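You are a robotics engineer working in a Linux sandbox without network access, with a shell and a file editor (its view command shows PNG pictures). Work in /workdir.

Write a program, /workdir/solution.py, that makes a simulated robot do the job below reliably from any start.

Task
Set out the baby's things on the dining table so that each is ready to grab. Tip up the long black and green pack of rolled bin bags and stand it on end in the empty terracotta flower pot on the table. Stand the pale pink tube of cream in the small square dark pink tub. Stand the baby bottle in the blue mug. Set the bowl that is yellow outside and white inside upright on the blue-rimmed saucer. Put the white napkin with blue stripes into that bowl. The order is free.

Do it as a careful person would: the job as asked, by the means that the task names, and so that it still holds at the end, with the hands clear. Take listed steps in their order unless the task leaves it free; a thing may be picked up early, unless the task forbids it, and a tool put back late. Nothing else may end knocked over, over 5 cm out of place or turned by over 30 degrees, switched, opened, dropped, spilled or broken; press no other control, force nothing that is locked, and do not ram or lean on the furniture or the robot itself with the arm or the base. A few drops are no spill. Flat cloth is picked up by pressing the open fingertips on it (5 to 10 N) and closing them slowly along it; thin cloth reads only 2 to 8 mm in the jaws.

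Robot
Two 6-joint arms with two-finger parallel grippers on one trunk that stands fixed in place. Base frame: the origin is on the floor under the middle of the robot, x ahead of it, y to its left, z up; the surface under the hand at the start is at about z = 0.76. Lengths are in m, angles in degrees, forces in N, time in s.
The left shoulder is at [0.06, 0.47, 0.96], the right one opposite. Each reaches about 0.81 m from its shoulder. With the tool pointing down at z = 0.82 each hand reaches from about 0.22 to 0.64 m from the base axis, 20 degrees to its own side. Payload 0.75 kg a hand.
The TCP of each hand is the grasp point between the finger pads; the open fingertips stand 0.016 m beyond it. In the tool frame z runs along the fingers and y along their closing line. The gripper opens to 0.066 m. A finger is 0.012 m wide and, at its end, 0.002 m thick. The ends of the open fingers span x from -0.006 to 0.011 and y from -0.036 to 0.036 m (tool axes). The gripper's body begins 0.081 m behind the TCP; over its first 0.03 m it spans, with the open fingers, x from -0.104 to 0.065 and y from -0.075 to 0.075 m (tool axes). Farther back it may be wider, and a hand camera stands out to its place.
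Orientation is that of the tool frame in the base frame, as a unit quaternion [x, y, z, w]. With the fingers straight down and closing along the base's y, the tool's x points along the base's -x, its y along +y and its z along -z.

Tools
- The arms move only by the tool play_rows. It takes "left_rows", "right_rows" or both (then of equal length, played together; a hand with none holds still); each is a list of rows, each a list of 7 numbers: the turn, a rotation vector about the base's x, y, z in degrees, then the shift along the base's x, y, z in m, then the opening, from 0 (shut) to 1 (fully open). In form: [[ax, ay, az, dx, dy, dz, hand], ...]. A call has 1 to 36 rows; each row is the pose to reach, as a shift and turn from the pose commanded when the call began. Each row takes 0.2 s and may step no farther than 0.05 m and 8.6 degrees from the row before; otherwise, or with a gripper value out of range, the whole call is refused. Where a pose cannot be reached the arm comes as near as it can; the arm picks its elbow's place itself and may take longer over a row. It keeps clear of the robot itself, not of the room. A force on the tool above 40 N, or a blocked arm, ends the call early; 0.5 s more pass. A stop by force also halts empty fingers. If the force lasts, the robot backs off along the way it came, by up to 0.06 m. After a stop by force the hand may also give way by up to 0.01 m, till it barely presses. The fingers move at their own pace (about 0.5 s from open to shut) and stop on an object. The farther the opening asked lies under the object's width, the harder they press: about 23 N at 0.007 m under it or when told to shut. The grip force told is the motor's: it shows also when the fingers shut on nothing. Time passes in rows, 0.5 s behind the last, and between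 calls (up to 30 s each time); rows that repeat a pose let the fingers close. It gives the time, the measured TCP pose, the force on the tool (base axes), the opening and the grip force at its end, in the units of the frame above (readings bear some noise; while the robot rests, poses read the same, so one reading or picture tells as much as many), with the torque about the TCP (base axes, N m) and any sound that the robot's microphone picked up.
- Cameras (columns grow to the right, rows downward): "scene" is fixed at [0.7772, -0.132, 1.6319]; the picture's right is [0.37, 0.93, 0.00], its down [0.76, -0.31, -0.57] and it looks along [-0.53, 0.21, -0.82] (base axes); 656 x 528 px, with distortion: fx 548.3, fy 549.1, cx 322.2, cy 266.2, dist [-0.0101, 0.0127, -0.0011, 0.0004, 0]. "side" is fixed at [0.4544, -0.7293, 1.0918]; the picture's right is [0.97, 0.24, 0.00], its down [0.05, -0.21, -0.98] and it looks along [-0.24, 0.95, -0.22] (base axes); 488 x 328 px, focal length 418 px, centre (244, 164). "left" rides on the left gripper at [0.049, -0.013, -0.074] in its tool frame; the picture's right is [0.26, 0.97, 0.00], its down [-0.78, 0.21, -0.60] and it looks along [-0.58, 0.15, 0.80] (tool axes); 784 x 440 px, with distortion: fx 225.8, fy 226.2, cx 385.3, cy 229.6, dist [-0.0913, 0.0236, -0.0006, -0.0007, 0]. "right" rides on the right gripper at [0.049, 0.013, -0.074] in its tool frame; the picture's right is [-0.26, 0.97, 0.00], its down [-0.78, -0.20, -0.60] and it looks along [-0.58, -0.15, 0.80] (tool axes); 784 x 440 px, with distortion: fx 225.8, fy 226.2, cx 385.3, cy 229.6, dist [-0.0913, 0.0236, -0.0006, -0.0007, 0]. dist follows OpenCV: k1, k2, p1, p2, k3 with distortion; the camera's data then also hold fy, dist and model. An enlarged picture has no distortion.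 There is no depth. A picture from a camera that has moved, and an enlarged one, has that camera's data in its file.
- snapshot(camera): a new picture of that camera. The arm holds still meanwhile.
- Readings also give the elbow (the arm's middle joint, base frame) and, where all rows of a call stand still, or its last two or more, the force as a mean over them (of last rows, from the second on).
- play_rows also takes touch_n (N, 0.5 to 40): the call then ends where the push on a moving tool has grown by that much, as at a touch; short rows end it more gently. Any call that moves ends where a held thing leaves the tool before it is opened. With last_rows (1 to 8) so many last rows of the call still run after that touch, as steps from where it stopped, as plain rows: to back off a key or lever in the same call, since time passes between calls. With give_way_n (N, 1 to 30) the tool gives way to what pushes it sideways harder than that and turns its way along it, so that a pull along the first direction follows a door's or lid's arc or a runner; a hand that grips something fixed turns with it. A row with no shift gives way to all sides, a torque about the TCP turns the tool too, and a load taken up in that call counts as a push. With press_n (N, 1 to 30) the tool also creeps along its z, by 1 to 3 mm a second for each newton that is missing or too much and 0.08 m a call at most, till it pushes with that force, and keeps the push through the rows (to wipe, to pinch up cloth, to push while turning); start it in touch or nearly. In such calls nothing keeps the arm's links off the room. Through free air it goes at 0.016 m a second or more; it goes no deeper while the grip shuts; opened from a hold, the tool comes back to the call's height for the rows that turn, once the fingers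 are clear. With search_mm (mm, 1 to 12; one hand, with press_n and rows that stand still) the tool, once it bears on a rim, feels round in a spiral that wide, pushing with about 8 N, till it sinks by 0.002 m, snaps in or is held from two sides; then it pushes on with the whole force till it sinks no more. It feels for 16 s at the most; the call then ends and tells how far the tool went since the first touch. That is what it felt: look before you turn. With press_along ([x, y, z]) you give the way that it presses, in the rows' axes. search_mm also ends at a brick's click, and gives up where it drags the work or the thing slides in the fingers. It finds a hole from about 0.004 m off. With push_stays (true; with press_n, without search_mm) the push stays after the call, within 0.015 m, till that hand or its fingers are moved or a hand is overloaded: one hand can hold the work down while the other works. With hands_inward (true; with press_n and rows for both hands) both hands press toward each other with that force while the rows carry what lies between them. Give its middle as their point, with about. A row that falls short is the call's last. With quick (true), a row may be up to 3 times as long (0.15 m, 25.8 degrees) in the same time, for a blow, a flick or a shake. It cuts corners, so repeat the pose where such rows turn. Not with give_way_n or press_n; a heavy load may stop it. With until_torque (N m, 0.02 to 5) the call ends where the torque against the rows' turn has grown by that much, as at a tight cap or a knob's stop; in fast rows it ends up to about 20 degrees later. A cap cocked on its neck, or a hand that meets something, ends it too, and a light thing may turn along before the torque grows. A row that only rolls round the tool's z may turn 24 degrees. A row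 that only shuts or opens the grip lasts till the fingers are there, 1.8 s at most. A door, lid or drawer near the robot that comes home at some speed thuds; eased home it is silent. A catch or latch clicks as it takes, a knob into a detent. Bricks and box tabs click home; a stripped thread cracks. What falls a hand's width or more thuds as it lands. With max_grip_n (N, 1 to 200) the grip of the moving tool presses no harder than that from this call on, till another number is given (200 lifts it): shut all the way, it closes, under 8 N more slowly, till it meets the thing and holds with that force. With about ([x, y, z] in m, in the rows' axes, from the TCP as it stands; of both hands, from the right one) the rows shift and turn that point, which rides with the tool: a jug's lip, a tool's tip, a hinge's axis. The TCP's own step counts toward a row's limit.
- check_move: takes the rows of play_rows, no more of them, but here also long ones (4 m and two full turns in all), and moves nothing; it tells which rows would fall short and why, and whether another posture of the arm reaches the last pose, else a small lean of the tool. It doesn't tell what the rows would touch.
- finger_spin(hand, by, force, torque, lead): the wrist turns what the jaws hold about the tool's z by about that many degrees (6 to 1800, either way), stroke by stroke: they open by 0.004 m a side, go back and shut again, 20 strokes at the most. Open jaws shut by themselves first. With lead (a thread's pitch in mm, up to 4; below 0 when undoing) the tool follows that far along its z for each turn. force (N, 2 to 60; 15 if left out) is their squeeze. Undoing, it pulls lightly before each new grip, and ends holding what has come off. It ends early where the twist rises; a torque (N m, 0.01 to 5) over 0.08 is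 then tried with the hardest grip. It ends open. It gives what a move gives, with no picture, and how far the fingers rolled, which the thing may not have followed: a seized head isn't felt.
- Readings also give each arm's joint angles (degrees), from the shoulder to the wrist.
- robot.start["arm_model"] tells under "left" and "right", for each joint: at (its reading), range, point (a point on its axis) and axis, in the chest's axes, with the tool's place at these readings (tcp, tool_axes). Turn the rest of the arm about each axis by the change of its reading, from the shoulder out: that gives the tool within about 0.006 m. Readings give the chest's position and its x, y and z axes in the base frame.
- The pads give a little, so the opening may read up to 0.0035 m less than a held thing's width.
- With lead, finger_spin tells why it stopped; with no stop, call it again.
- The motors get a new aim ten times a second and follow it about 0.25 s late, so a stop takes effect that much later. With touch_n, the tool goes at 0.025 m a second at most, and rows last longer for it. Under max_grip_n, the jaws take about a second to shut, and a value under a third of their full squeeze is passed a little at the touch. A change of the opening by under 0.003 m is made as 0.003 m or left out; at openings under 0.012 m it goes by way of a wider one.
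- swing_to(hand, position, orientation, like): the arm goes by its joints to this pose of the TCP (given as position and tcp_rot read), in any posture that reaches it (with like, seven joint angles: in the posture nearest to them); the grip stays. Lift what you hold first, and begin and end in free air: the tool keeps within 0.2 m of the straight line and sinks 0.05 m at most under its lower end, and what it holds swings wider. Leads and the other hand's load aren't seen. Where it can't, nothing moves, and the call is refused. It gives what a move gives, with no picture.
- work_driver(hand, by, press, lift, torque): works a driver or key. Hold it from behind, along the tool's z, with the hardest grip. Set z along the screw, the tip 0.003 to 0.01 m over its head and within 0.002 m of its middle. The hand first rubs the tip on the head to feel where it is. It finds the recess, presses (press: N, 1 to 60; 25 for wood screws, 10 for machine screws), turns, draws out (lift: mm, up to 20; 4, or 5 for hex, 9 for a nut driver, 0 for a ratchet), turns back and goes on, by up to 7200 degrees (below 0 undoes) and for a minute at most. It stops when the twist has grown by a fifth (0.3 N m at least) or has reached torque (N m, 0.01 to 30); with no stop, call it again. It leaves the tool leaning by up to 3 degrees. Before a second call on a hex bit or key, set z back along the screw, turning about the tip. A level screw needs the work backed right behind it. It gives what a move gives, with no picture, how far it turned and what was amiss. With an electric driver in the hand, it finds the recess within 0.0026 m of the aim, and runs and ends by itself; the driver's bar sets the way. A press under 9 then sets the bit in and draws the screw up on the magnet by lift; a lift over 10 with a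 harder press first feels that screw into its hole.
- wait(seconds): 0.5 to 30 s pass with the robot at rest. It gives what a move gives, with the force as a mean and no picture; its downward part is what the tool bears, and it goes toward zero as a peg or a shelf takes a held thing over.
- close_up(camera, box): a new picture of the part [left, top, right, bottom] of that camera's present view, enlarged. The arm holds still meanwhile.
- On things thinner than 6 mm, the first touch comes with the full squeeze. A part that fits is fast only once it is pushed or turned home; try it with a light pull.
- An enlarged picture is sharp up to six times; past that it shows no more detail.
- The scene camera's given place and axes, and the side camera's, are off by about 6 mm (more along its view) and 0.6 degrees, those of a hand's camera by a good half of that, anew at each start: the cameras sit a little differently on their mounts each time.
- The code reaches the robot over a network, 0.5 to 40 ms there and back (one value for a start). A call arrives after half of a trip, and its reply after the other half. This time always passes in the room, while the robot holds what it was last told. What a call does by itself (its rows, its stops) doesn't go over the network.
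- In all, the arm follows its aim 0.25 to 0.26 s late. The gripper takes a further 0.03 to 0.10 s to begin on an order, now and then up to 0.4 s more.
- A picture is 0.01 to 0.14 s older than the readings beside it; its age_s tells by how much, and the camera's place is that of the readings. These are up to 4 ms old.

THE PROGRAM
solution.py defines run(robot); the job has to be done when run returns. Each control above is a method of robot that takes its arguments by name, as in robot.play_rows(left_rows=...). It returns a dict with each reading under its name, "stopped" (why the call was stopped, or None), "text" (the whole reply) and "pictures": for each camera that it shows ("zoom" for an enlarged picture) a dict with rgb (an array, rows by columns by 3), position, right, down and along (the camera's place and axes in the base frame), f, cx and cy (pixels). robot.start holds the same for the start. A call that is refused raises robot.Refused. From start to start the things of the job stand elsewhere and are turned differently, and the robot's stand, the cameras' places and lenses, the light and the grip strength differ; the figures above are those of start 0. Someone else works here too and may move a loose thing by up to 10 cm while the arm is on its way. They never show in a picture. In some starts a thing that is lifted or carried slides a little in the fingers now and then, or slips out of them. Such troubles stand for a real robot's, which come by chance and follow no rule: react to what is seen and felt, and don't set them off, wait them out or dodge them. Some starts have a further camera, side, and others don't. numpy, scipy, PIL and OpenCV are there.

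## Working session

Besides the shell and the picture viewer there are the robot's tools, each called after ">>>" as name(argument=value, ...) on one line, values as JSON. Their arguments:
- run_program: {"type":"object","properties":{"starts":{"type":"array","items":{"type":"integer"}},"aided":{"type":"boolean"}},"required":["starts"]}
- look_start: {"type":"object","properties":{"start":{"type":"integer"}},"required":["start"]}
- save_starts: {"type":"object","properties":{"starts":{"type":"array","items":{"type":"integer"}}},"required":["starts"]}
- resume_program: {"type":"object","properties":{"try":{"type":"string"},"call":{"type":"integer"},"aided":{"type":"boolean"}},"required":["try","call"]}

Start 0 reads:
t: 0.0
left_position: [0.2915, 0.2023, 1.1417]
left_tcp_rot: [0.001, 1.0, 0.004, -0.003]
left_wrist_force: [-0.8, 0.2, 0.7]
left_moment: [0.0, 0.0, -0.01]
left_gripper_width: 0.0659
left_grasp_force: 0.0
left_joint angles: [49.2, 1.5, 0.0, 72.4, 0.0, 106.7, 49.1]
left_elbow: [0.104, 0.419, 1.2582]
right_position: [0.2886, -0.0261, 1.0568]
right_tcp_rot: [-0.001, 1.0, -0.006, -0.003]
right_wrist_force: [-1.0, -1.1, -0.1]
right_moment: [-0.03, 0.0, -0.01]
right_gripper_width: 0.0659
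right_grasp_force: 0.0
right_joint angles: [62.7, 32.6, 0.0, 42.7, 0.0, 105.4, 62.5]
right_elbow: [0.157, -0.2819, 1.181]
chest position: [-0.0002, 0.0, 0.96]
chest axes: [[1.0, -0.0002, 0.0], [0.0002, 1.0, 0.0], [0.0, 0.0, 1.0]]
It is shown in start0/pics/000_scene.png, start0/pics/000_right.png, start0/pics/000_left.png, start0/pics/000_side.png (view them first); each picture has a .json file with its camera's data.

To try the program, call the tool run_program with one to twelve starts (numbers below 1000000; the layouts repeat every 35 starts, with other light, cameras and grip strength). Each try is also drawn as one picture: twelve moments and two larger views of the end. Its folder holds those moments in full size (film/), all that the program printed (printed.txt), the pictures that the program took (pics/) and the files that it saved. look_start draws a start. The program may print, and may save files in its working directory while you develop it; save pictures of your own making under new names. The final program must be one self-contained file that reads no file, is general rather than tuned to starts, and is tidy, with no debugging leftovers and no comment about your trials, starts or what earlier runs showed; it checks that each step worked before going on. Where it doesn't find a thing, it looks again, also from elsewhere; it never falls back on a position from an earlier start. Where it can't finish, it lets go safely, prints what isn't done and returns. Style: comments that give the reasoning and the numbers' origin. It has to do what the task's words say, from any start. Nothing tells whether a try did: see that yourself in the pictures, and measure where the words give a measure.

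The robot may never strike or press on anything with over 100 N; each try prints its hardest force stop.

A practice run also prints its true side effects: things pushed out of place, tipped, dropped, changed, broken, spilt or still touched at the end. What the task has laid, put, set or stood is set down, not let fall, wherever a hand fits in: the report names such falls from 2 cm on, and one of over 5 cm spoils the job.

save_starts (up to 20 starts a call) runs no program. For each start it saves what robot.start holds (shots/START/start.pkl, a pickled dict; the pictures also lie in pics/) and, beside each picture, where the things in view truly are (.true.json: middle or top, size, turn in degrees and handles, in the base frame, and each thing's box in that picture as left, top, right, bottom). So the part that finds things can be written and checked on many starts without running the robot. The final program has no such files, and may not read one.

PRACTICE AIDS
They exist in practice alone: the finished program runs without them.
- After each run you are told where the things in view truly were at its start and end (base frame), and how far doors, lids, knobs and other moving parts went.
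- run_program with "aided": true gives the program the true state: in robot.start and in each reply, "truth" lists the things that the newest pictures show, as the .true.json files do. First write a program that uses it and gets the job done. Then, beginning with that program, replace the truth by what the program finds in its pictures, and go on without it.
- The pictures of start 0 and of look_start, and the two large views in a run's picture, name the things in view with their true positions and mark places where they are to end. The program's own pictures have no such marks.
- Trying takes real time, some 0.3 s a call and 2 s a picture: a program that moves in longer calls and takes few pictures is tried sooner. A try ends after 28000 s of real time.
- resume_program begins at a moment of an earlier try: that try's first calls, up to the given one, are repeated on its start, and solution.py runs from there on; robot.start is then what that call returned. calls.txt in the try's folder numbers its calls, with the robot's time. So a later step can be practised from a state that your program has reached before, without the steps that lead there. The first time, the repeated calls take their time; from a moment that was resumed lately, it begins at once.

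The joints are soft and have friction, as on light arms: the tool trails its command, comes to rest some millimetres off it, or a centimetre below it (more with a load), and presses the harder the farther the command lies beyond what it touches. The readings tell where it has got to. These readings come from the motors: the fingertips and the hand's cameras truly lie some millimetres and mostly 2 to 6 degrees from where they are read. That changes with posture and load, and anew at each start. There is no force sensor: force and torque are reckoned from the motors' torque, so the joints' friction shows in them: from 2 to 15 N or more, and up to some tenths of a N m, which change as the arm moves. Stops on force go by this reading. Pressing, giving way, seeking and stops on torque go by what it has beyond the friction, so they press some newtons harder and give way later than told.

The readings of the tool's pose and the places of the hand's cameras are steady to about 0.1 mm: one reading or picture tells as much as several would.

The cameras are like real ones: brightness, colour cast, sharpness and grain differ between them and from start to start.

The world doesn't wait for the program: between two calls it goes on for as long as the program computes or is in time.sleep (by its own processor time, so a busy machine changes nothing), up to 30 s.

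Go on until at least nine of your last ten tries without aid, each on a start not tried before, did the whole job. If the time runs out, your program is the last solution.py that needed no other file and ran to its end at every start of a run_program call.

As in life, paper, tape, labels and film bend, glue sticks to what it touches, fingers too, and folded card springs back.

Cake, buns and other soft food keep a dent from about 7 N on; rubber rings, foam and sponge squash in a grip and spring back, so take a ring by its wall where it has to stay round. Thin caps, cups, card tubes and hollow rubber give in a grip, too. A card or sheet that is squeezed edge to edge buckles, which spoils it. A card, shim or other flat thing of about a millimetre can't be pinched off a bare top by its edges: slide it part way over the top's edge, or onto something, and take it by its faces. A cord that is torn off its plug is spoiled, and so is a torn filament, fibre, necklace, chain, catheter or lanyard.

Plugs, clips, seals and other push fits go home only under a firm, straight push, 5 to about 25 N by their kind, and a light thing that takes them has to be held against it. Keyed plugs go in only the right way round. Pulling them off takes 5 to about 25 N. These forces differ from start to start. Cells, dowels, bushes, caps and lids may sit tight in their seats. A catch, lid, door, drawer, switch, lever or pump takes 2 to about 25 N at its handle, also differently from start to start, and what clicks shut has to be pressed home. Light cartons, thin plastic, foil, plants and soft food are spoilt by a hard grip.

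```bash
cd /workdir; ls -laR . | head -50; nproc; free -g; python3 -c "import cv2, scipy, numpy; print(cv2.__version__, scipy.__version__, numpy.__version__)"; python3 --version; pip list 2>/dev/null
```

```text
.:
total 16
drwxr-xr-x  4 agent agent 4096 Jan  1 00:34 .
drwxr-xr-x 22 root  root  4096 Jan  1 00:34 ..
drwxr-xr-x  2 agent agent 4096 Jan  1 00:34 pics
drwxr-xr-x  3 agent agent 4096 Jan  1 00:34 start0

./pics:
total 8
drwxr-xr-x 2 agent agent 4096 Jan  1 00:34 .
drwxr-xr-x 4 agent agent 4096 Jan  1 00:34 ..

./start0:
total 12
drwxr-xr-x 3 agent agent 4096 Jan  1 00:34 .
drwxr-xr-x 4 agent agent 4096 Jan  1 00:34 ..
drwxr-xr-x 2 agent agent 4096 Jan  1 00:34 pics

./start0/pics:
total 1780
drwxr-xr-x 2 agent agent   4096 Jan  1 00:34 .
drwxr-xr-x 3 agent agent   4096 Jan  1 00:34 ..
-rw-r--r-- 1 agent agent    277 Jan  1  1970 000_left.json
-rw-r--r-- 1 agent agent 535655 Jan  1  1970 000_left.png
-rw-r--r-- 1 agent agent    276 Jan  1  1970 000_right.json
-rw-r--r-- 1 agent agent 464844 Jan  1  1970 000_right.png
-rw-r--r-- 1 agent agent    276 Jan  1  1970 000_scene.json
-rw-r--r-- 1 agent agent 536387 Jan  1  1970 000_scene.png
-rw-r--r-- 1 agent agent    196 Jan  1  1970 000_side.json
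-rw-r--r-- 1 agent agent 255564 Jan  1  1970 000_side.png
2
               total        used        free      shared  buff/cache   available
Mem:               3           0           3           0           0           3
Swap:              0           0           0
4.12.0 1.16.1 2.3.5
Python 3.13.15
```

View /workdir/start0/pics/000_scene.png

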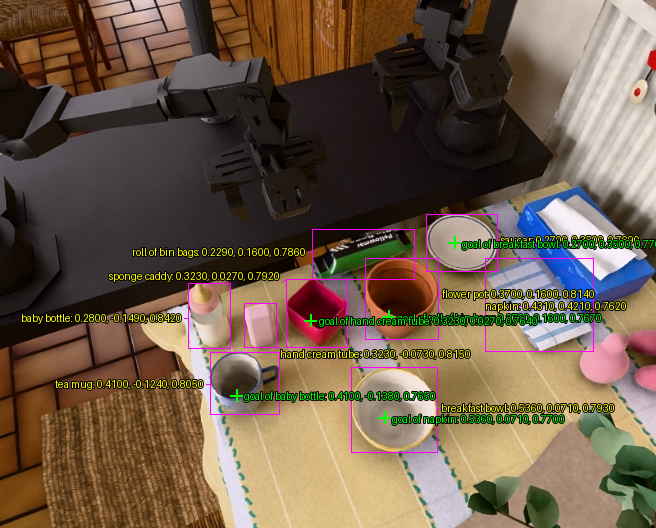

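View /workdir/start0/pics/000_right.png

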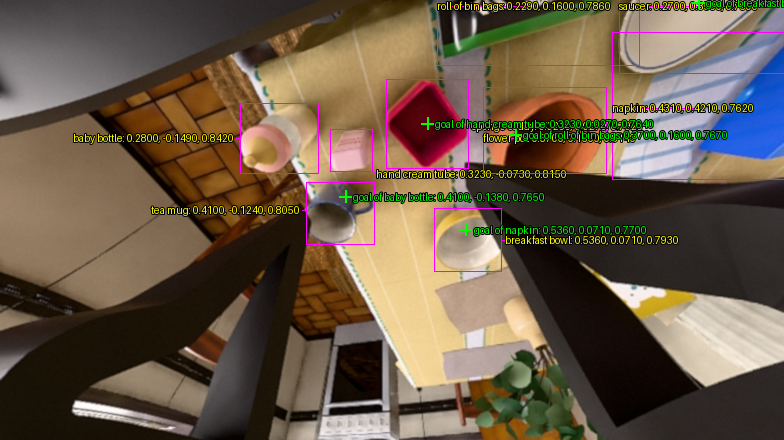

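View /workdir/start0/pics/000_left.png

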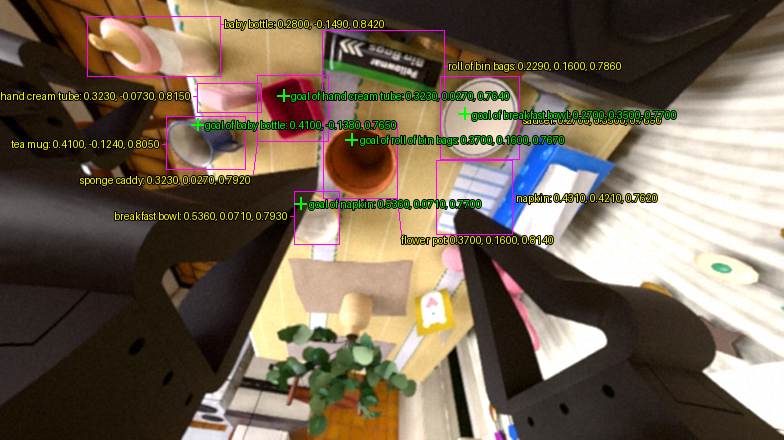

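View /workdir/start0/pics/000_side.png

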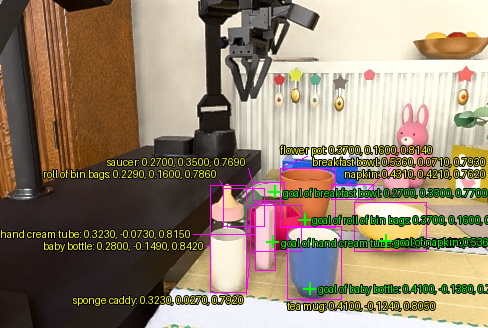

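>>> save_starts(starts=[0,1,2,3,4,5,6,7,8,9,10,11,12,13,14,15,16,17,18,19])

```text
shots/0: start.pkl, pics/000_scene.true.json, pics/000_right.true.json, pics/000_left.true.json, pics/000_side.true.json
shots/1: start.pkl, pics/000_scene.true.json, pics/000_right.true.json, pics/000_left.true.json, pics/000_side.true.json
shots/2: start.pkl, pics/000_scene.true.json, pics/000_right.true.json, pics/000_left.true.json, pics/000_side.true.json
shots/3: start.pkl, pics/000_scene.true.json, pics/000_right.true.json, pics/000_left.true.json, pics/000_side.true.json
shots/4: start.pkl, pics/000_scene.true.json, pics/000_right.true.json, pics/000_left.true.json, pics/000_side.true.json
shots/5: start.pkl, pics/000_scene.true.json, pics/000_right.true.json, pics/000_left.true.json, pics/000_side.true.json
shots/6: start.pkl, pics/000_scene.true.json, pics/000_right.true.json, pics/000_left.true.json, pics/000_side.true.json
shots/7: start.pkl, pics/000_scene.true.json, pics/000_right.true.json, pics/000_left.true.json, pics/000_side.true.json
shots/8: start.pkl, pics/000_scene.true.json, pics/000_right.true.json, pics/000_left.true.json, pics/000_side.true.json
shots/9: start.pkl, pics/000_scene.true.json, pics/000_right.true.json, pics/000_left.true.json, pics/000_side.true.json
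shots/10: start.pkl, pics/000_scene.true.json, pics/000_right.true.json, pics/000_left.true.json, pics/000_side.true.json
shots/11: start.pkl, pics/000_scene.true.json, pics/000_right.true.json, pics/000_left.true.json, pics/000_side.true.json
shots/12: start.pkl, pics/000_scene.true.json, pics/000_right.true.json, pics/000_left.true.json, pics/000_side.true.json
shots/13: start.pkl, pics/000_scene.true.json, pics/000_right.true.json, pics/000_left.true.json, pics/000_side.true.json
shots/14: start.pkl, pics/000_scene.true.json, pics/000_right.true.json, pics/000_left.true.json, pics/000_side.true.json
shots/15: start.pkl, pics/000_scene.true.json, pics/000_right.true.json, pics/000_left.true.json, pics/000_side.true.json
shots/16: start.pkl, pics/000_scene.true.json, pics/000_right.true.json, pics/000_left.true.json, pics/000_side.true.json
shots/17: start.pkl, pics/000_scene.true.json, pics/000_right.true.json, pics/000_left.true.json, pics/000_side.true.json
shots/18: start.pkl, pics/000_scene.true.json, pics/000_right.true.json, pics/000_left.true.json, pics/000_side.true.json
shots/19: start.pkl, pics/000_scene.true.json, pics/000_right.true.json, pics/000_left.true.json, pics/000_side.true.json
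```

```bash
cd /workdir; cat start0/pics/*.json
```

```text
{"position": [0.2437, 0.1891, 1.2161], "right": [-0.2536, 0.9673, 0.0101], "down": [0.7812, 0.1987, 0.5919], "along": [0.5706, 0.158, -0.8059], "f": 225.8, "cx": 385.3, "cy": 229.6, "fy": 226.2, "dist": [-0.0913, 0.0236, -0.0006, -0.0007, 0], "model": "radial", "age_s": 0.053}{"position": [0.2407, -0.0127, 1.13], "right": [0.2544, 0.967, -0.0139], "down": [0.7811, -0.197, 0.5925], "along": [0.5703, -0.1616, -0.8054], "f": 225.8, "cx": 385.3, "cy": 229.6, "fy": 226.2, "dist": [-0.0913, 0.0236, -0.0006, -0.0007, 0], "model": "radial", "age_s": 0.05}{"position": [0.7772, -0.132, 1.6319], "right": [0.3714, 0.9285, 0.0], "down": [0.7645, -0.3058, -0.5674], "along": [-0.5268, 0.2107, -0.8234], "f": 548.3, "cx": 322.2, "cy": 266.2, "fy": 549.1, "dist": [-0.0101, 0.0127, -0.0011, 0.0004, 0], "model": "radial", "age_s": 0.032}{"position": [0.4544, -0.7293, 1.0918], "right": [0.9704, 0.2415, 0.0], "down": [0.0528, -0.212, -0.9758], "along": [-0.2357, 0.947, -0.2185], "f": 418.5, "cx": 244.0, "cy": 164.0, "age_s": 0.029}
```

```bash
cd /workdir; ls shots; ls -la shots/0 shots/0/pics; cat shots/0/pics/000_scene.true.json; python3 -c "
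import pickle
d=pickle.load(open('shots/0/start.pkl','rb'))
for k,v in d.items():
    if k=='pictures':
        for c,p in v.items(): print(c,{a:(b.shape if a=='rgb' else b) for a,b in p.items()})
    else: print(k,repr(v))
"
```

```text
0
1
10
11
12
13
14
15
16
17
18
19
2
3
4
5
6
7
8
9
shots/0:
total 3524
drwxr-xr-x  3 agent agent    4096 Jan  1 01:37 .
drwxr-xr-x 22 agent agent    4096 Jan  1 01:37 ..
drwxr-xr-x  2 agent agent    4096 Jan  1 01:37 pics
-rw-r--r--  1 agent agent 3594443 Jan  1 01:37 start.pkl

shots/0/pics:
total 1796
drwxr-xr-x 2 agent agent   4096 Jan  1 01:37 .
drwxr-xr-x 3 agent agent   4096 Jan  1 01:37 ..
-rw-r--r-- 1 agent agent    277 Jan  1  1970 000_left.json
-rw-r--r-- 1 agent agent 543160 Jan  1  1970 000_left.png
-rw-r--r-- 1 agent agent   1974 Jan  1  1970 000_left.true.json
-rw-r--r-- 1 agent agent    276 Jan  1  1970 000_right.json
-rw-r--r-- 1 agent agent 470924 Jan  1  1970 000_right.png
-rw-r--r-- 1 agent agent   1978 Jan  1  1970 000_right.true.json
-rw-r--r-- 1 agent agent    276 Jan  1  1970 000_scene.json
-rw-r--r-- 1 agent agent 534381 Jan  1  1970 000_scene.png
-rw-r--r-- 1 agent agent   1982 Jan  1  1970 000_scene.true.json
-rw-r--r-- 1 agent agent    196 Jan  1  1970 000_side.json
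-rw-r--r-- 1 agent agent 244669 Jan  1  1970 000_side.png
-rw-r--r-- 1 agent agent   1982 Jan  1  1970 000_side.true.json
{"time_s": 0.0, "things": [{"name": "roll of bin bags", "centre": [0.229, 0.16, 0.786], "size": [0.19, 0.05, 0.053], "yaw": -90.0, "tilt": 2, "foot_top_z": [0.759, 0.814], "box": [312, 229, 414, 279]}, {"name": "flower pot", "top": [0.37, 0.16, 0.767], "size": [0.055, 0.055], "yaw": -90.0}, {"name": "hand cream tube", "centre": [0.323, -0.073, 0.815], "size": [0.045, 0.025, 0.11], "yaw": -96.0, "tilt": 0, "foot_top_z": [0.76, 0.87], "box": [244, 303, 276, 347]}, {"name": "pink caddy", "top": [0.323, 0.027, 0.764], "size": [0.069, 0.079], "yaw": 118.0}, {"name": "baby bottle", "centre": [0.28, -0.149, 0.842], "size": [0.054, 0.054, 0.164], "yaw": 12.0, "tilt": 0, "foot_top_z": [0.76, 0.924], "box": [188, 283, 230, 348]}, {"name": "tea mug", "top": [0.41, -0.138, 0.765], "size": [0.036, 0.036], "yaw": 89.0}, {"name": "breakfast bowl", "centre": [0.536, 0.071, 0.793], "size": [0.13, 0.13, 0.066], "yaw": -9.0, "tilt": 0, "foot_top_z": [0.76, 0.826], "box": [351, 367, 437, 452]}, {"name": "saucer", "centre": [0.27, 0.35, 0.769], "size": [0.136, 0.136, 0.018], "yaw": -90.0, "tilt": 0, "foot_top_z": [0.76, 0.778], "box": [426, 214, 497, 271]}, {"name": "napkin", "centre": [0.431, 0.421, 0.762], "corners": [[0.524, 0.36, 0.77], [0.524, 0.47, 0.771], [0.347, 0.47, 0.761], [0.347, 0.36, 0.761]], "top_z": 0.776, "own_corners": [[0.347, 0.47, 0.76], [0.347, 0.47, 0.761], [0.346, 0.469, 0.761], [0.347, 0.47, 0.761]], "lies_open": 0.28, "box": [485, 258, 593, 351]}, {"name": "sponge caddy", "centre": [0.323, 0.027, 0.792], "size": [0.075, 0.085, 0.065], "yaw": 118.0, "tilt": 0, "foot_top_z": [0.76, 0.825], "box": [286, 279, 347, 347]}, {"name": "tea mug", "centre":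 [0.41, -0.124, 0.805], "size": [0.109, 0.076, 0.09], "yaw": 89.0, "tilt": 0, "foot_top_z": [0.76, 0.85], "box": [210, 352, 279, 414]}, {"name": "flower pot", "centre": [0.37, 0.16, 0.814], "size": [0.12, 0.12, 0.108], "yaw": -90.0, "tilt": 0, "foot_top_z": [0.76, 0.868], "box": [365, 258, 438, 339]}]}stopped None
text 't: 0.0\nleft_position: [0.2915, 0.2023, 1.1417]\nleft_tcp_rot: [0.001, 1.0, 0.004, -0.003]\nleft_wrist_force: [-0.8, 0.2, 0.7]\nleft_moment: [0.0, 0.0, -0.01]\nleft_gripper_width: 0.0659\nleft_grasp_force: 0.0\nleft_joint angles: [49.2, 1.5, 0.0, 72.4, 0.0, 106.7, 49.1]\nleft_elbow: [0.104, 0.419, 1.2582]\nright_position: [0.2886, -0.0261, 1.0568]\nright_tcp_rot: [-0.001, 1.0, -0.006, -0.003]\nright_wrist_force: [-1.0, -1.1, -0.1]\nright_moment: [-0.03, 0.0, -0.01]\nright_gripper_width: 0.0659\nright_grasp_force: 0.0\nright_joint angles: [62.7, 32.6, 0.0, 42.7, 0.0, 105.4, 62.5]\nright_elbow: [0.157, -0.2819, 1.181]\nchest position: [-0.0002, 0.0, 0.96]\nchest axes: [[1.0, -0.0002, 0.0], [0.0002, 1.0, 0.0], [0.0, 0.0, 1.0]]'
t 0.0
left_position [0.2915, 0.2023, 1.1417]
left_tcp_rot [0.001, 1.0, 0.004, -0.003]
left_wrist_force [-0.8, 0.2, 0.7]
left_moment [0.0, 0.0, -0.01]
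left_gripper_width 0.0659
left_grasp_force 0.0
left_joint angles [49.2, 1.5, 0.0, 72.4, 0.0, 106.7, 49.1]
left_elbow [0.104, 0.419, 1.2582]
right_position [0.2886, -0.0261, 1.0568]
right_tcp_rot [-0.001, 1.0, -0.006, -0.003]
right_wrist_force [-1.0, -1.1, -0.1]
right_moment [-0.03, 0.0, -0.01]
right_gripper_width 0.0659
right_grasp_force 0.0
right_joint angles [62.7, 32.6, 0.0, 42.7, 0.0, 105.4, 62.5]
right_elbow [0.157, -0.2819, 1.181]
chest position [-0.0002, 0.0, 0.96]
chest axes [[1.0, -0.0002, 0.0], [0.0002, 1.0, 0.0], [0.0, 0.0, 1.0]]
scene {'position': array([ 0.7772, -0.132 ,  1.6319]), 'right': array([0.3714, 0.9285, 0.    ]), 'down': array([ 0.7645, -0.3058, -0.5674]), 'along': array([-0.5268,  0.2107, -0.8234]), 'f': 548.3, 'cx': 322.2, 'cy': 266.2, 'fy': 549.1, 'dist': array([-0.0101,  0.0127, -0.0011,  0.0004,  0.    ]), 'model': 'radial', 'age_s': 0.032, 'rgb': (528, 656, 3)}
right {'position': array([ 0.2407, -0.0127,  1.13  ]), 'right': array([ 0.2544,  0.967 , -0.0139]), 'down': array([ 0.7811, -0.197 ,  0.5925]), 'along': array([ 0.5703, -0.1616, -0.8054]), 'f': 225.8, 'cx': 385.3, 'cy': 229.6, 'fy': 226.2, 'dist': array([-0.0913,  0.0236, -0.0006, -0.0007,  0.    ]), 'model': 'radial', 'age_s': 0.05, 'rgb': (440, 784, 3)}
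left {'position': array([0.2437, 0.1891, 1.2161]), 'right': array([-0.2536,  0.9673,  0.0101]), 'down': array([0.7812, 0.1987, 0.5919]), 'along': array([ 0.5706,  0.158 , -0.8059]), 'f': 225.8, 'cx': 385.3, 'cy': 229.6, 'fy': 226.2, 'dist': array([-0.0913,  0.0236, -0.0006, -0.0007,  0.    ]), 'model': 'radial', 'age_s': 0.053, 'rgb': (440, 784, 3)}
side {'position': array([ 0.4544, -0.7293,  1.0918]), 'right': array([0.9704, 0.2415, 0.    ]), 'down': array([ 0.0528, -0.212 , -0.9758]), 'along': array([-0.2357,  0.947 , -0.2185]), 'f': 418.5, 'cx': 244.0, 'cy': 164.0, 'age_s': 0.029, 'rgb': (328, 488, 3)}
arm_model {'left': {'at': [49.19, 1.53, 0.0, 72.38, -0.03, 106.67, 49.07], 'range': [[-175.0, 175.0], [-104.0, 70.0], [0.0, 0.0], [2.0, 178.0], [-175.0, 175.0], [-105.0, 126.0], [-175.0, 175.0]], 'point': [[0.06, 0.47, -0.048], [0.06, 0.47, 0.0], [0.06, 0.47, 0.0], [0.1041, 0.4189, 0.2983], [0.2297, 0.2734, 0.3537], [0.2925, 0.2007, 0.3815], [0.2919, 0.2016, 0.2767]], 'axis': [[0.0, 0.0, -1.0], [0.7568, 0.6536, 0.0], [0.0, 0.0, 0.0], [0.7568, 0.6536, 0.0], [-0.628, 0.7272, -0.2772], [0.7568, 0.6537, 0.0004], [0.0063, -0.0079, 0.9999]], 'slides': [False, False, False, False, False, False, False], 'tcp': [0.2914, 0.2023, 0.1817], 'tool_axes': [[-1.0, 0.0011, 0.0055], [0.0011, 1.0, 0.0079], [-0.0055, 0.0079, -1.0]]}, 'right': {'at': [62.74, 32.6, 0.0, 42.75, 0.04, 105.44, 62.54], 'range': [[-175.0, 175.0], [-104.0, 70.0], [0.0, 0.0], [2.0, 178.0], [-175.0, 175.0], [-105.0, 126.0], [-175.0, 175.0]], 'point': [[0.06, -0.47, -0.0481], [0.06, -0.47, 0.0], [0.06, -0.47, 0.0], [0.157, -0.2817, 0.2206], [0.2457, -0.1097, 0.2712], [0.29, -0.0237, 0.2965], [0.2892, -0.0249, 0.1918]], 'axis': [[0.0, 0.0, 1.0], [-0.8889, 0.458, 0.0], [0.0, 0.0, 0.0], [-0.8889, 0.458, 0.0], [0.4432, 0.86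, 0.2529], [-0.889, 0.4579, 0.0007], [-0.0069, -0.0119, -0.9999]], 'slides': [False, False, False, False, False, False, False], 'tcp': [0.2887, -0.0261, 0.0968], 'tool_axes': [[-1.0, -0.0028, 0.0062], [-0.0028, 0.9999, -0.0119], [-0.0061, -0.0119, -0.9999]]}}
```

>>> save_starts(starts=[20,21,22,23,24,25,26,27,28,29,30,31,32,33,34,35,36,37,38,39])

```text
shots/20: start.pkl, pics/000_scene.true.json, pics/000_right.true.json, pics/000_left.true.json, pics/000_side.true.json
shots/21: start.pkl, pics/000_scene.true.json, pics/000_right.true.json, pics/000_left.true.json, pics/000_side.true.json
shots/22: start.pkl, pics/000_scene.true.json, pics/000_right.true.json, pics/000_left.true.json, pics/000_side.true.json
shots/23: start.pkl, pics/000_scene.true.json, pics/000_right.true.json, pics/000_left.true.json, pics/000_side.true.json
shots/24: start.pkl, pics/000_scene.true.json, pics/000_right.true.json, pics/000_left.true.json, pics/000_side.true.json
shots/25: start.pkl, pics/000_scene.true.json, pics/000_right.true.json, pics/000_left.true.json, pics/000_side.true.json
shots/26: start.pkl, pics/000_scene.true.json, pics/000_right.true.json, pics/000_left.true.json, pics/000_side.true.json
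shots/27: start.pkl, pics/000_scene.true.json, pics/000_right.true.json, pics/000_left.true.json, pics/000_side.true.json
shots/28: start.pkl, pics/000_scene.true.json, pics/000_right.true.json, pics/000_left.true.json, pics/000_side.true.json
shots/29: start.pkl, pics/000_scene.true.json, pics/000_right.true.json, pics/000_left.true.json, pics/000_side.true.json
shots/30: start.pkl, pics/000_scene.true.json, pics/000_right.true.json, pics/000_left.true.json, pics/000_side.true.json
shots/31: start.pkl, pics/000_scene.true.json, pics/000_right.true.json, pics/000_left.true.json, pics/000_side.true.json
shots/32: start.pkl, pics/000_scene.true.json, pics/000_right.true.json, pics/000_left.true.json, pics/000_side.true.json
shots/33: start.pkl, pics/000_scene.true.json, pics/000_right.true.json, pics/000_left.true.json, pics/000_side.true.json
shots/34: start.pkl, pics/000_scene.true.json, pics/000_right.true.json, pics/000_left.true.json, pics/000_side.true.json
shots/35: start.pkl, pics/000_scene.true.json, pics/000_right.true.json, pics/000_left.true.json, pics/000_side.true.json
shots/36: start.pkl, pics/000_scene.true.json, pics/000_right.true.json, pics/000_left.true.json, pics/000_side.true.json
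shots/37: start.pkl, pics/000_scene.true.json, pics/000_right.true.json, pics/000_left.true.json, pics/000_side.true.json
shots/38: start.pkl, pics/000_scene.true.json, pics/000_right.true.json, pics/000_left.true.json, pics/000_side.true.json
shots/39: start.pkl, pics/000_scene.true.json, pics/000_right.true.json, pics/000_left.true.json, pics/000_side.true.json
```

```bash
cd /workdir; mkdir -p dev view; cat > dev/sheet.py <<'E'
import sys, cv2, numpy as np
def sheet(paths, cols, out, scale=1.0, labels=None):
    ims=[]
    for i,p in enumerate(paths):
        im=cv2.imread(p) if isinstance(p,str) else p.copy()
        if scale!=1: im=cv2.resize(im,None,fx=scale,fy=scale,interpolation=cv2.INTER_AREA if scale<1 else cv2.INTER_CUBIC)
        if labels: cv2.putText(im,str(labels[i]),(4,18),0,0.6,(0,255,255),2)
        ims.append(im)
    h=max(i.shape[0] for i in ims); w=max(i.shape[1] for i in ims)
    rows=(len(ims)+cols-1)//cols
    S=np.zeros((rows*h,cols*w,3),np.uint8)
    for k,im in enumerate(ims):
        S[(k//cols)*h:(k//cols)*h+im.shape[0],(k%cols)*w:(k%cols)*w+im.shape[1]]=im
    cv2.imwrite(out,S)
E
python3 -c "
import sys; sys.path.insert(0,'dev')
from sheet import *
for k in range(3):
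    r=range(12*k,12*k+12)
    sheet([f'shots/{i}/pics/000_scene.png' for i in r],4,f'view/s{k}.jpg',0.75,list(r))
import json,pickle,os
for i in range(40):
    t=json.load(open(f'shots/{i}/pics/000_scene.true.json'))['things']
    d=pickle.load(open(f'shots/{i}/start.pkl','rb'))
    s=f'{i:2d} '+('S' if 'side' in d['pictures'] else '-')
    for n in ['roll of bin bags','flower pot','hand cream tube','sponge caddy','baby bottle','tea mug','breakfast bowl','saucer','napkin']:
        x=[a for a in t if a['name']==n and 'centre' in a]
        if x:
            a=x[0]; s+=' |%s %.2f %.2f %4d'%(n.split()[-1][:4],a['centre'][0],a['centre'][1],a.get('yaw',0))
        else: s+=' | --'
    print(s)
"
```

```text
 0 S |bags 0.23 0.16  -90 |pot 0.37 0.16  -90 |tube 0.32 -0.07  -96 |cadd 0.32 0.03  118 |bott 0.28 -0.15   12 |mug 0.41 -0.12   89 |bowl 0.54 0.07   -9 |sauc 0.27 0.35  -90 |napk 0.43 0.42    0
 1 S |bags 0.23 0.16  -90 |pot 0.34 0.19  -94 |tube 0.23 0.02  100 |cadd 0.34 0.04  -15 |bott 0.27 -0.13  141 |mug 0.37 -0.11  -90 |bowl 0.53 0.01  138 |sauc 0.26 0.39   -5 |napk 0.43 0.42    0
 2 S |bags 0.23 0.16  -90 |pot 0.37 0.17   72 |tube 0.28 -0.05  119 |cadd 0.34 0.04   96 |bott 0.24 -0.16  -86 |mug 0.46 -0.09 -133 |bowl 0.55 0.14  -58 |sauc 0.27 0.35  -90 |napk 0.43 0.42    0
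 3 S |bags 0.28 0.11  -90 |pot 0.39 0.09  171 |tube 0.31 -0.08 -109 |cadd 0.39 -0.05  168 |bott 0.33 -0.15   96 |mug 0.45 -0.19   13 |bowl 0.60 0.05    2 |sauc 0.32 0.30  -90 |napk 0.48 0.37    0
 4 S |bags 0.23 0.16   83 |pot 0.36 0.15   -4 |tube 0.24 -0.03  154 |cadd 0.35 0.03   78 |bott 0.23 -0.12  -29 |mug 0.38 -0.10   79 |bowl 0.53 0.15  -22 |sauc 0.26 0.36  -80 |napk 0.43 0.42    0
 5 S |bags 0.23 0.11  -90 |pot 0.34 0.11 -176 |tube 0.24 -0.04  117 |cadd 0.34 -0.01  -92 |bott 0.30 -0.16 -176 |mug 0.40 -0.18 -100 |bowl 0.51 0.03    2 |sauc 0.27 0.30  -90 |napk 0.43 0.37    0
 6 S |bags 0.28 0.11  -90 |pot 0.42 0.13  -87 |tube 0.30 -0.03  120 |cadd 0.48 -0.04 -170 |bott 0.29 -0.20  -52 |mug 0.43 -0.20  162 |bowl 0.60 0.11   83 |sauc 0.32 0.30  -90 |napk 0.48 0.37    0
 7 S |bags 0.23 0.11  -90 |pot 0.44 0.17    0 |tube 0.27 -0.13 -127 |cadd 0.33 -0.01 -108 |bott 0.25 -0.20    5 |mug 0.45 -0.15   22 |bowl 0.46 -0.01 -179 |sauc 0.27 0.30  -90 |napk 0.43 0.37    0
 8 S |bags 0.24 0.16   86 |pot 0.49 0.21  147 |tube 0.27 -0.00  158 |cadd 0.37 0.03  174 |bott 0.26 -0.17    3 |mug 0.40 -0.14  -82 |bowl 0.54 0.01  111 |sauc 0.27 0.35  -90 |napk 0.43 0.42    0
 9 S |bags 0.28 0.16  -90 |pot 0.50 0.20  -67 |tube 0.34 0.11 -178 |cadd 0.41 0.01  -70 |bott 0.33 -0.11  115 |mug 0.42 -0.14   91 |bowl 0.55 -0.07   -6 |sauc 0.31 0.36  -90 |napk 0.48 0.42    0
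10 S |bags 0.23 0.16  -90 |pot 0.37 0.16  -90 |tube 0.24 0.03 -178 |cadd 0.36 0.02 -136 |bott 0.23 -0.16 -163 |mug 0.38 -0.14  175 |bowl 0.56 0.11 -168 |sauc 0.27 0.38  -89 |napk 0.43 0.42    0
11 S |bags 0.31 0.15   86 |pot 0.42 0.16  -90 |tube 0.30 -0.05   33 |cadd 0.41 0.02   74 |bott 0.29 -0.17   67 |mug 0.44 -0.13   88 |bowl 0.60 0.14  -97 |sauc 0.30 0.39  174 |napk 0.48 0.42    0
12 S |bags 0.28 0.16  -90 |pot 0.40 0.15   -4 |tube 0.30 -0.04  -24 |cadd 0.42 0.03  -83 |bott 0.29 -0.15  -61 |mug 0.41 -0.14  154 |bowl 0.59 0.06  -99 |sauc 0.32 0.39    4 |napk 0.48 0.42    0
13 S |bags 0.29 0.09   85 |pot 0.42 0.11  -90 |tube 0.31 -0.09 -114 |cadd 0.46 -0.02   99 |bott 0.32 -0.18  -40 |mug 0.45 -0.16  139 |bowl 0.60 0.06  173 |sauc 0.32 0.30  -90 |napk 0.48 0.37    0
14 S |bags 0.23 0.12 -101 |pot 0.45 0.23   23 |tube 0.27 -0.04  -92 |cadd 0.36 0.01   74 |bott 0.28 -0.14  101 |mug 0.40 -0.13  106 |bowl 0.53 0.05 -109 |sauc 0.27 0.35  -90 |napk 0.43 0.42    0
15 S |bags 0.24 0.15  -99 |pot 0.47 0.21  118 |tube 0.24 0.01   -4 |cadd 0.40 0.04   -3 |bott 0.27 -0.10  -14 |mug 0.40 -0.10  -81 |bowl 0.55 0.04   93 |sauc 0.27 0.35  -90 |napk 0.43 0.42    0
16 S |bags 0.35 0.11  128 |pot 0.54 0.13 -161 |tube 0.35 -0.13  -87 |cadd 0.39 -0.05   87 |bott 0.29 -0.08 -110 |mug 0.42 -0.16  -90 |bowl 0.58 -0.05  119 |sauc 0.32 0.35  -88 |napk 0.48 0.37    0
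17 S |bags 0.23 0.11  -90 |pot 0.37 0.11  -90 |tube 0.28 -0.10  -17 |cadd 0.31 -0.04   91 |bott 0.25 -0.21  116 |mug 0.47 -0.14  -65 |bowl 0.51 0.02  -89 |sauc 0.27 0.30  -90 |napk 0.43 0.37    0
18 S |bags 0.23 0.11  -90 |pot 0.35 0.13  -77 |tube 0.32 -0.13   13 |cadd 0.37 -0.02  102 |bott 0.24 -0.12  106 |mug 0.51 -0.13   62 |bowl 0.57 0.14   90 |sauc 0.25 0.29  -86 |napk 0.43 0.37    0
19 S |bags 0.22 0.09   87 |pot 0.38 0.17  -94 |tube 0.30 -0.04    4 |cadd 0.36 0.03 -111 |bott 0.23 -0.14  -30 |mug 0.44 -0.11   10 |bowl 0.54 0.14 -107 |sauc 0.26 0.35  176 |napk 0.43 0.42    0
20 S |bags 0.25 0.12  -91 |pot 0.43 0.22 -174 |tube 0.25 -0.05   67 |cadd 0.36 0.03  -12 |bott 0.30 -0.15 -118 |mug 0.46 -0.10    8 |bowl 0.55 0.06   14 |sauc 0.26 0.34 -102 |napk 0.43 0.42    0
21 S |bags 0.23 0.16  -90 |pot 0.37 0.20   80 |tube 0.24 -0.00 -162 |cadd 0.35 0.05  -32 |bott 0.28 -0.08  -14 |mug 0.41 -0.12  -82 |bowl 0.54 0.13   64 |sauc 0.27 0.35  -90 |napk 0.43 0.42    0
22 S |bags 0.28 0.11  -90 |pot 0.45 0.13  180 |tube 0.33 -0.09  159 |cadd 0.37 -0.01 -178 |bott 0.31 -0.16  156 |mug 0.45 -0.16  150 |bowl 0.60 0.07   -6 |sauc 0.32 0.30  -90 |napk 0.48 0.37    0
23 S |bags 0.30 0.08   81 |pot 0.41 0.10  -92 |tube 0.31 -0.06  164 |cadd 0.43 -0.06   70 |bott 0.28 -0.16   99 |mug 0.40 -0.19  -29 |bowl 0.59 0.14 -110 |sauc 0.31 0.28  -83 |napk 0.48 0.37    0
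24 S |bags 0.28 0.11  -90 |pot 0.39 0.12   -3 |tube 0.31 -0.04  150 |cadd 0.40 -0.02   63 |bott 0.28 -0.14   19 |mug 0.49 -0.15   82 |bowl 0.60 0.06 -116 |sauc 0.32 0.30  -90 |napk 0.48 0.37    0
25 S |bags 0.28 0.11  -90 |pot 0.52 0.18 -172 |tube 0.28 -0.09   32 |cadd 0.40 0.01  111 |bott 0.33 -0.19  161 |mug 0.51 -0.12  -68 |bowl 0.56 0.02  175 |sauc 0.31 0.33 -168 |napk 0.48 0.37    0
26 S |bags 0.28 0.10  -92 |pot 0.39 0.12   -8 |tube 0.34 -0.14   -1 |cadd 0.41 -0.04 -175 |bott 0.31 -0.21   36 |mug 0.46 -0.19   97 |bowl 0.55 -0.01   84 |sauc 0.32 0.30  -90 |napk 0.48 0.37    0
27 S |bags 0.22 0.12  -90 |pot 0.37 0.10  104 |tube 0.25 -0.07   93 |cadd 0.34 -0.03  -90 |bott 0.25 -0.14 -172 |mug 0.36 -0.14 -172 |bowl 0.55 0.04  -59 |sauc 0.27 0.30  -90 |napk 0.43 0.37    0
28 S |bags 0.28 0.11  -90 |pot 0.39 0.12  -86 |tube 0.28 -0.04  -53 |cadd 0.41 -0.02  -92 |bott 0.29 -0.17   23 |mug 0.41 -0.19   25 |bowl 0.57 0.05  139 |sauc 0.32 0.34   93 |napk 0.48 0.37    0
29 S |bags 0.23 0.16  -90 |pot 0.35 0.18   80 |tube 0.25 -0.03   22 |cadd 0.35 0.01  116 |bott 0.26 -0.15  -87 |mug 0.53 -0.09   -3 |bowl 0.56 0.11   84 |sauc 0.27 0.35  -90 |napk 0.43 0.42    0
30 S |bags 0.28 0.10  -84 |pot 0.42 0.13 -154 |tube 0.30 -0.04 -110 |cadd 0.39 -0.03  -90 |bott 0.33 -0.15  -96 |mug 0.51 -0.12  -21 |bowl 0.60 0.13   -8 |sauc 0.32 0.30  -90 |napk 0.48 0.37    0
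31 S |bags 0.23 0.16  -90 |pot 0.38 0.19 -161 |tube 0.26 -0.05  163 |cadd 0.36 0.01  113 |bott 0.24 -0.15 -167 |mug 0.38 -0.14  177 |bowl 0.54 0.02  -13 |sauc 0.27 0.35  -90 |napk 0.43 0.42    0
32 S |bags 0.22 0.17  -87 |pot 0.47 0.26  -30 |tube 0.34 -0.06 -151 |cadd 0.37 0.07 -123 |bott 0.25 -0.15   36 |mug 0.52 -0.09  -49 |bowl 0.51 0.10  -93 |sauc 0.27 0.35  -90 |napk 0.43 0.42    0
33 S |bags 0.28 0.16  -90 |pot 0.42 0.16  -90 |tube 0.32 -0.05  154 |cadd 0.42 0.02  -87 |bott 0.33 -0.15 -119 |mug 0.45 -0.15 -157 |bowl 0.60 0.17  -94 |sauc 0.32 0.35  -90 |napk 0.48 0.42    0
34 S |bags 0.28 0.11  -90 |pot 0.40 0.13  -24 |tube 0.28 -0.03   -5 |cadd 0.36 -0.05   -5 |bott 0.29 -0.18  167 |mug 0.51 -0.13  -82 |bowl 0.57 0.11 -168 |sauc 0.32 0.30  174 |napk 0.48 0.37    0
35 S |bags 0.23 0.16  -90 |pot 0.37 0.16  -90 |tube 0.32 -0.07  -96 |cadd 0.32 0.03  118 |bott 0.28 -0.15   12 |mug 0.41 -0.12   89 |bowl 0.54 0.07   -9 |sauc 0.27 0.35  -90 |napk 0.43 0.42    0
36 S |bags 0.23 0.16  -90 |pot 0.34 0.19  -94 |tube 0.23 0.02  100 |cadd 0.34 0.04  -15 |bott 0.27 -0.13  141 |mug 0.37 -0.11  -90 |bowl 0.53 0.01  138 |sauc 0.26 0.39   -5 |napk 0.43 0.42    0
37 S |bags 0.23 0.16  -90 |pot 0.37 0.17   72 |tube 0.28 -0.05  119 |cadd 0.34 0.04   96 |bott 0.24 -0.16  -86 |mug 0.46 -0.09 -133 |bowl 0.55 0.14  -58 |sauc 0.27 0.35  -90 |napk 0.43 0.42    0
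38 S |bags 0.28 0.11  -90 |pot 0.39 0.09  171 |tube 0.31 -0.08 -109 |cadd 0.39 -0.05  168 |bott 0.33 -0.15   96 |mug 0.45 -0.19   13 |bowl 0.60 0.05    2 |sauc 0.32 0.30  -90 |napk 0.48 0.37    0
39 S |bags 0.23 0.16   83 |pot 0.36 0.15   -4 |tube 0.24 -0.03  154 |cadd 0.35 0.03   78 |bott 0.23 -0.12  -29 |mug 0.38 -0.10   79 |bowl 0.53 0.15  -22 |sauc 0.26 0.36  -80 |napk 0.43 0.42    0
```

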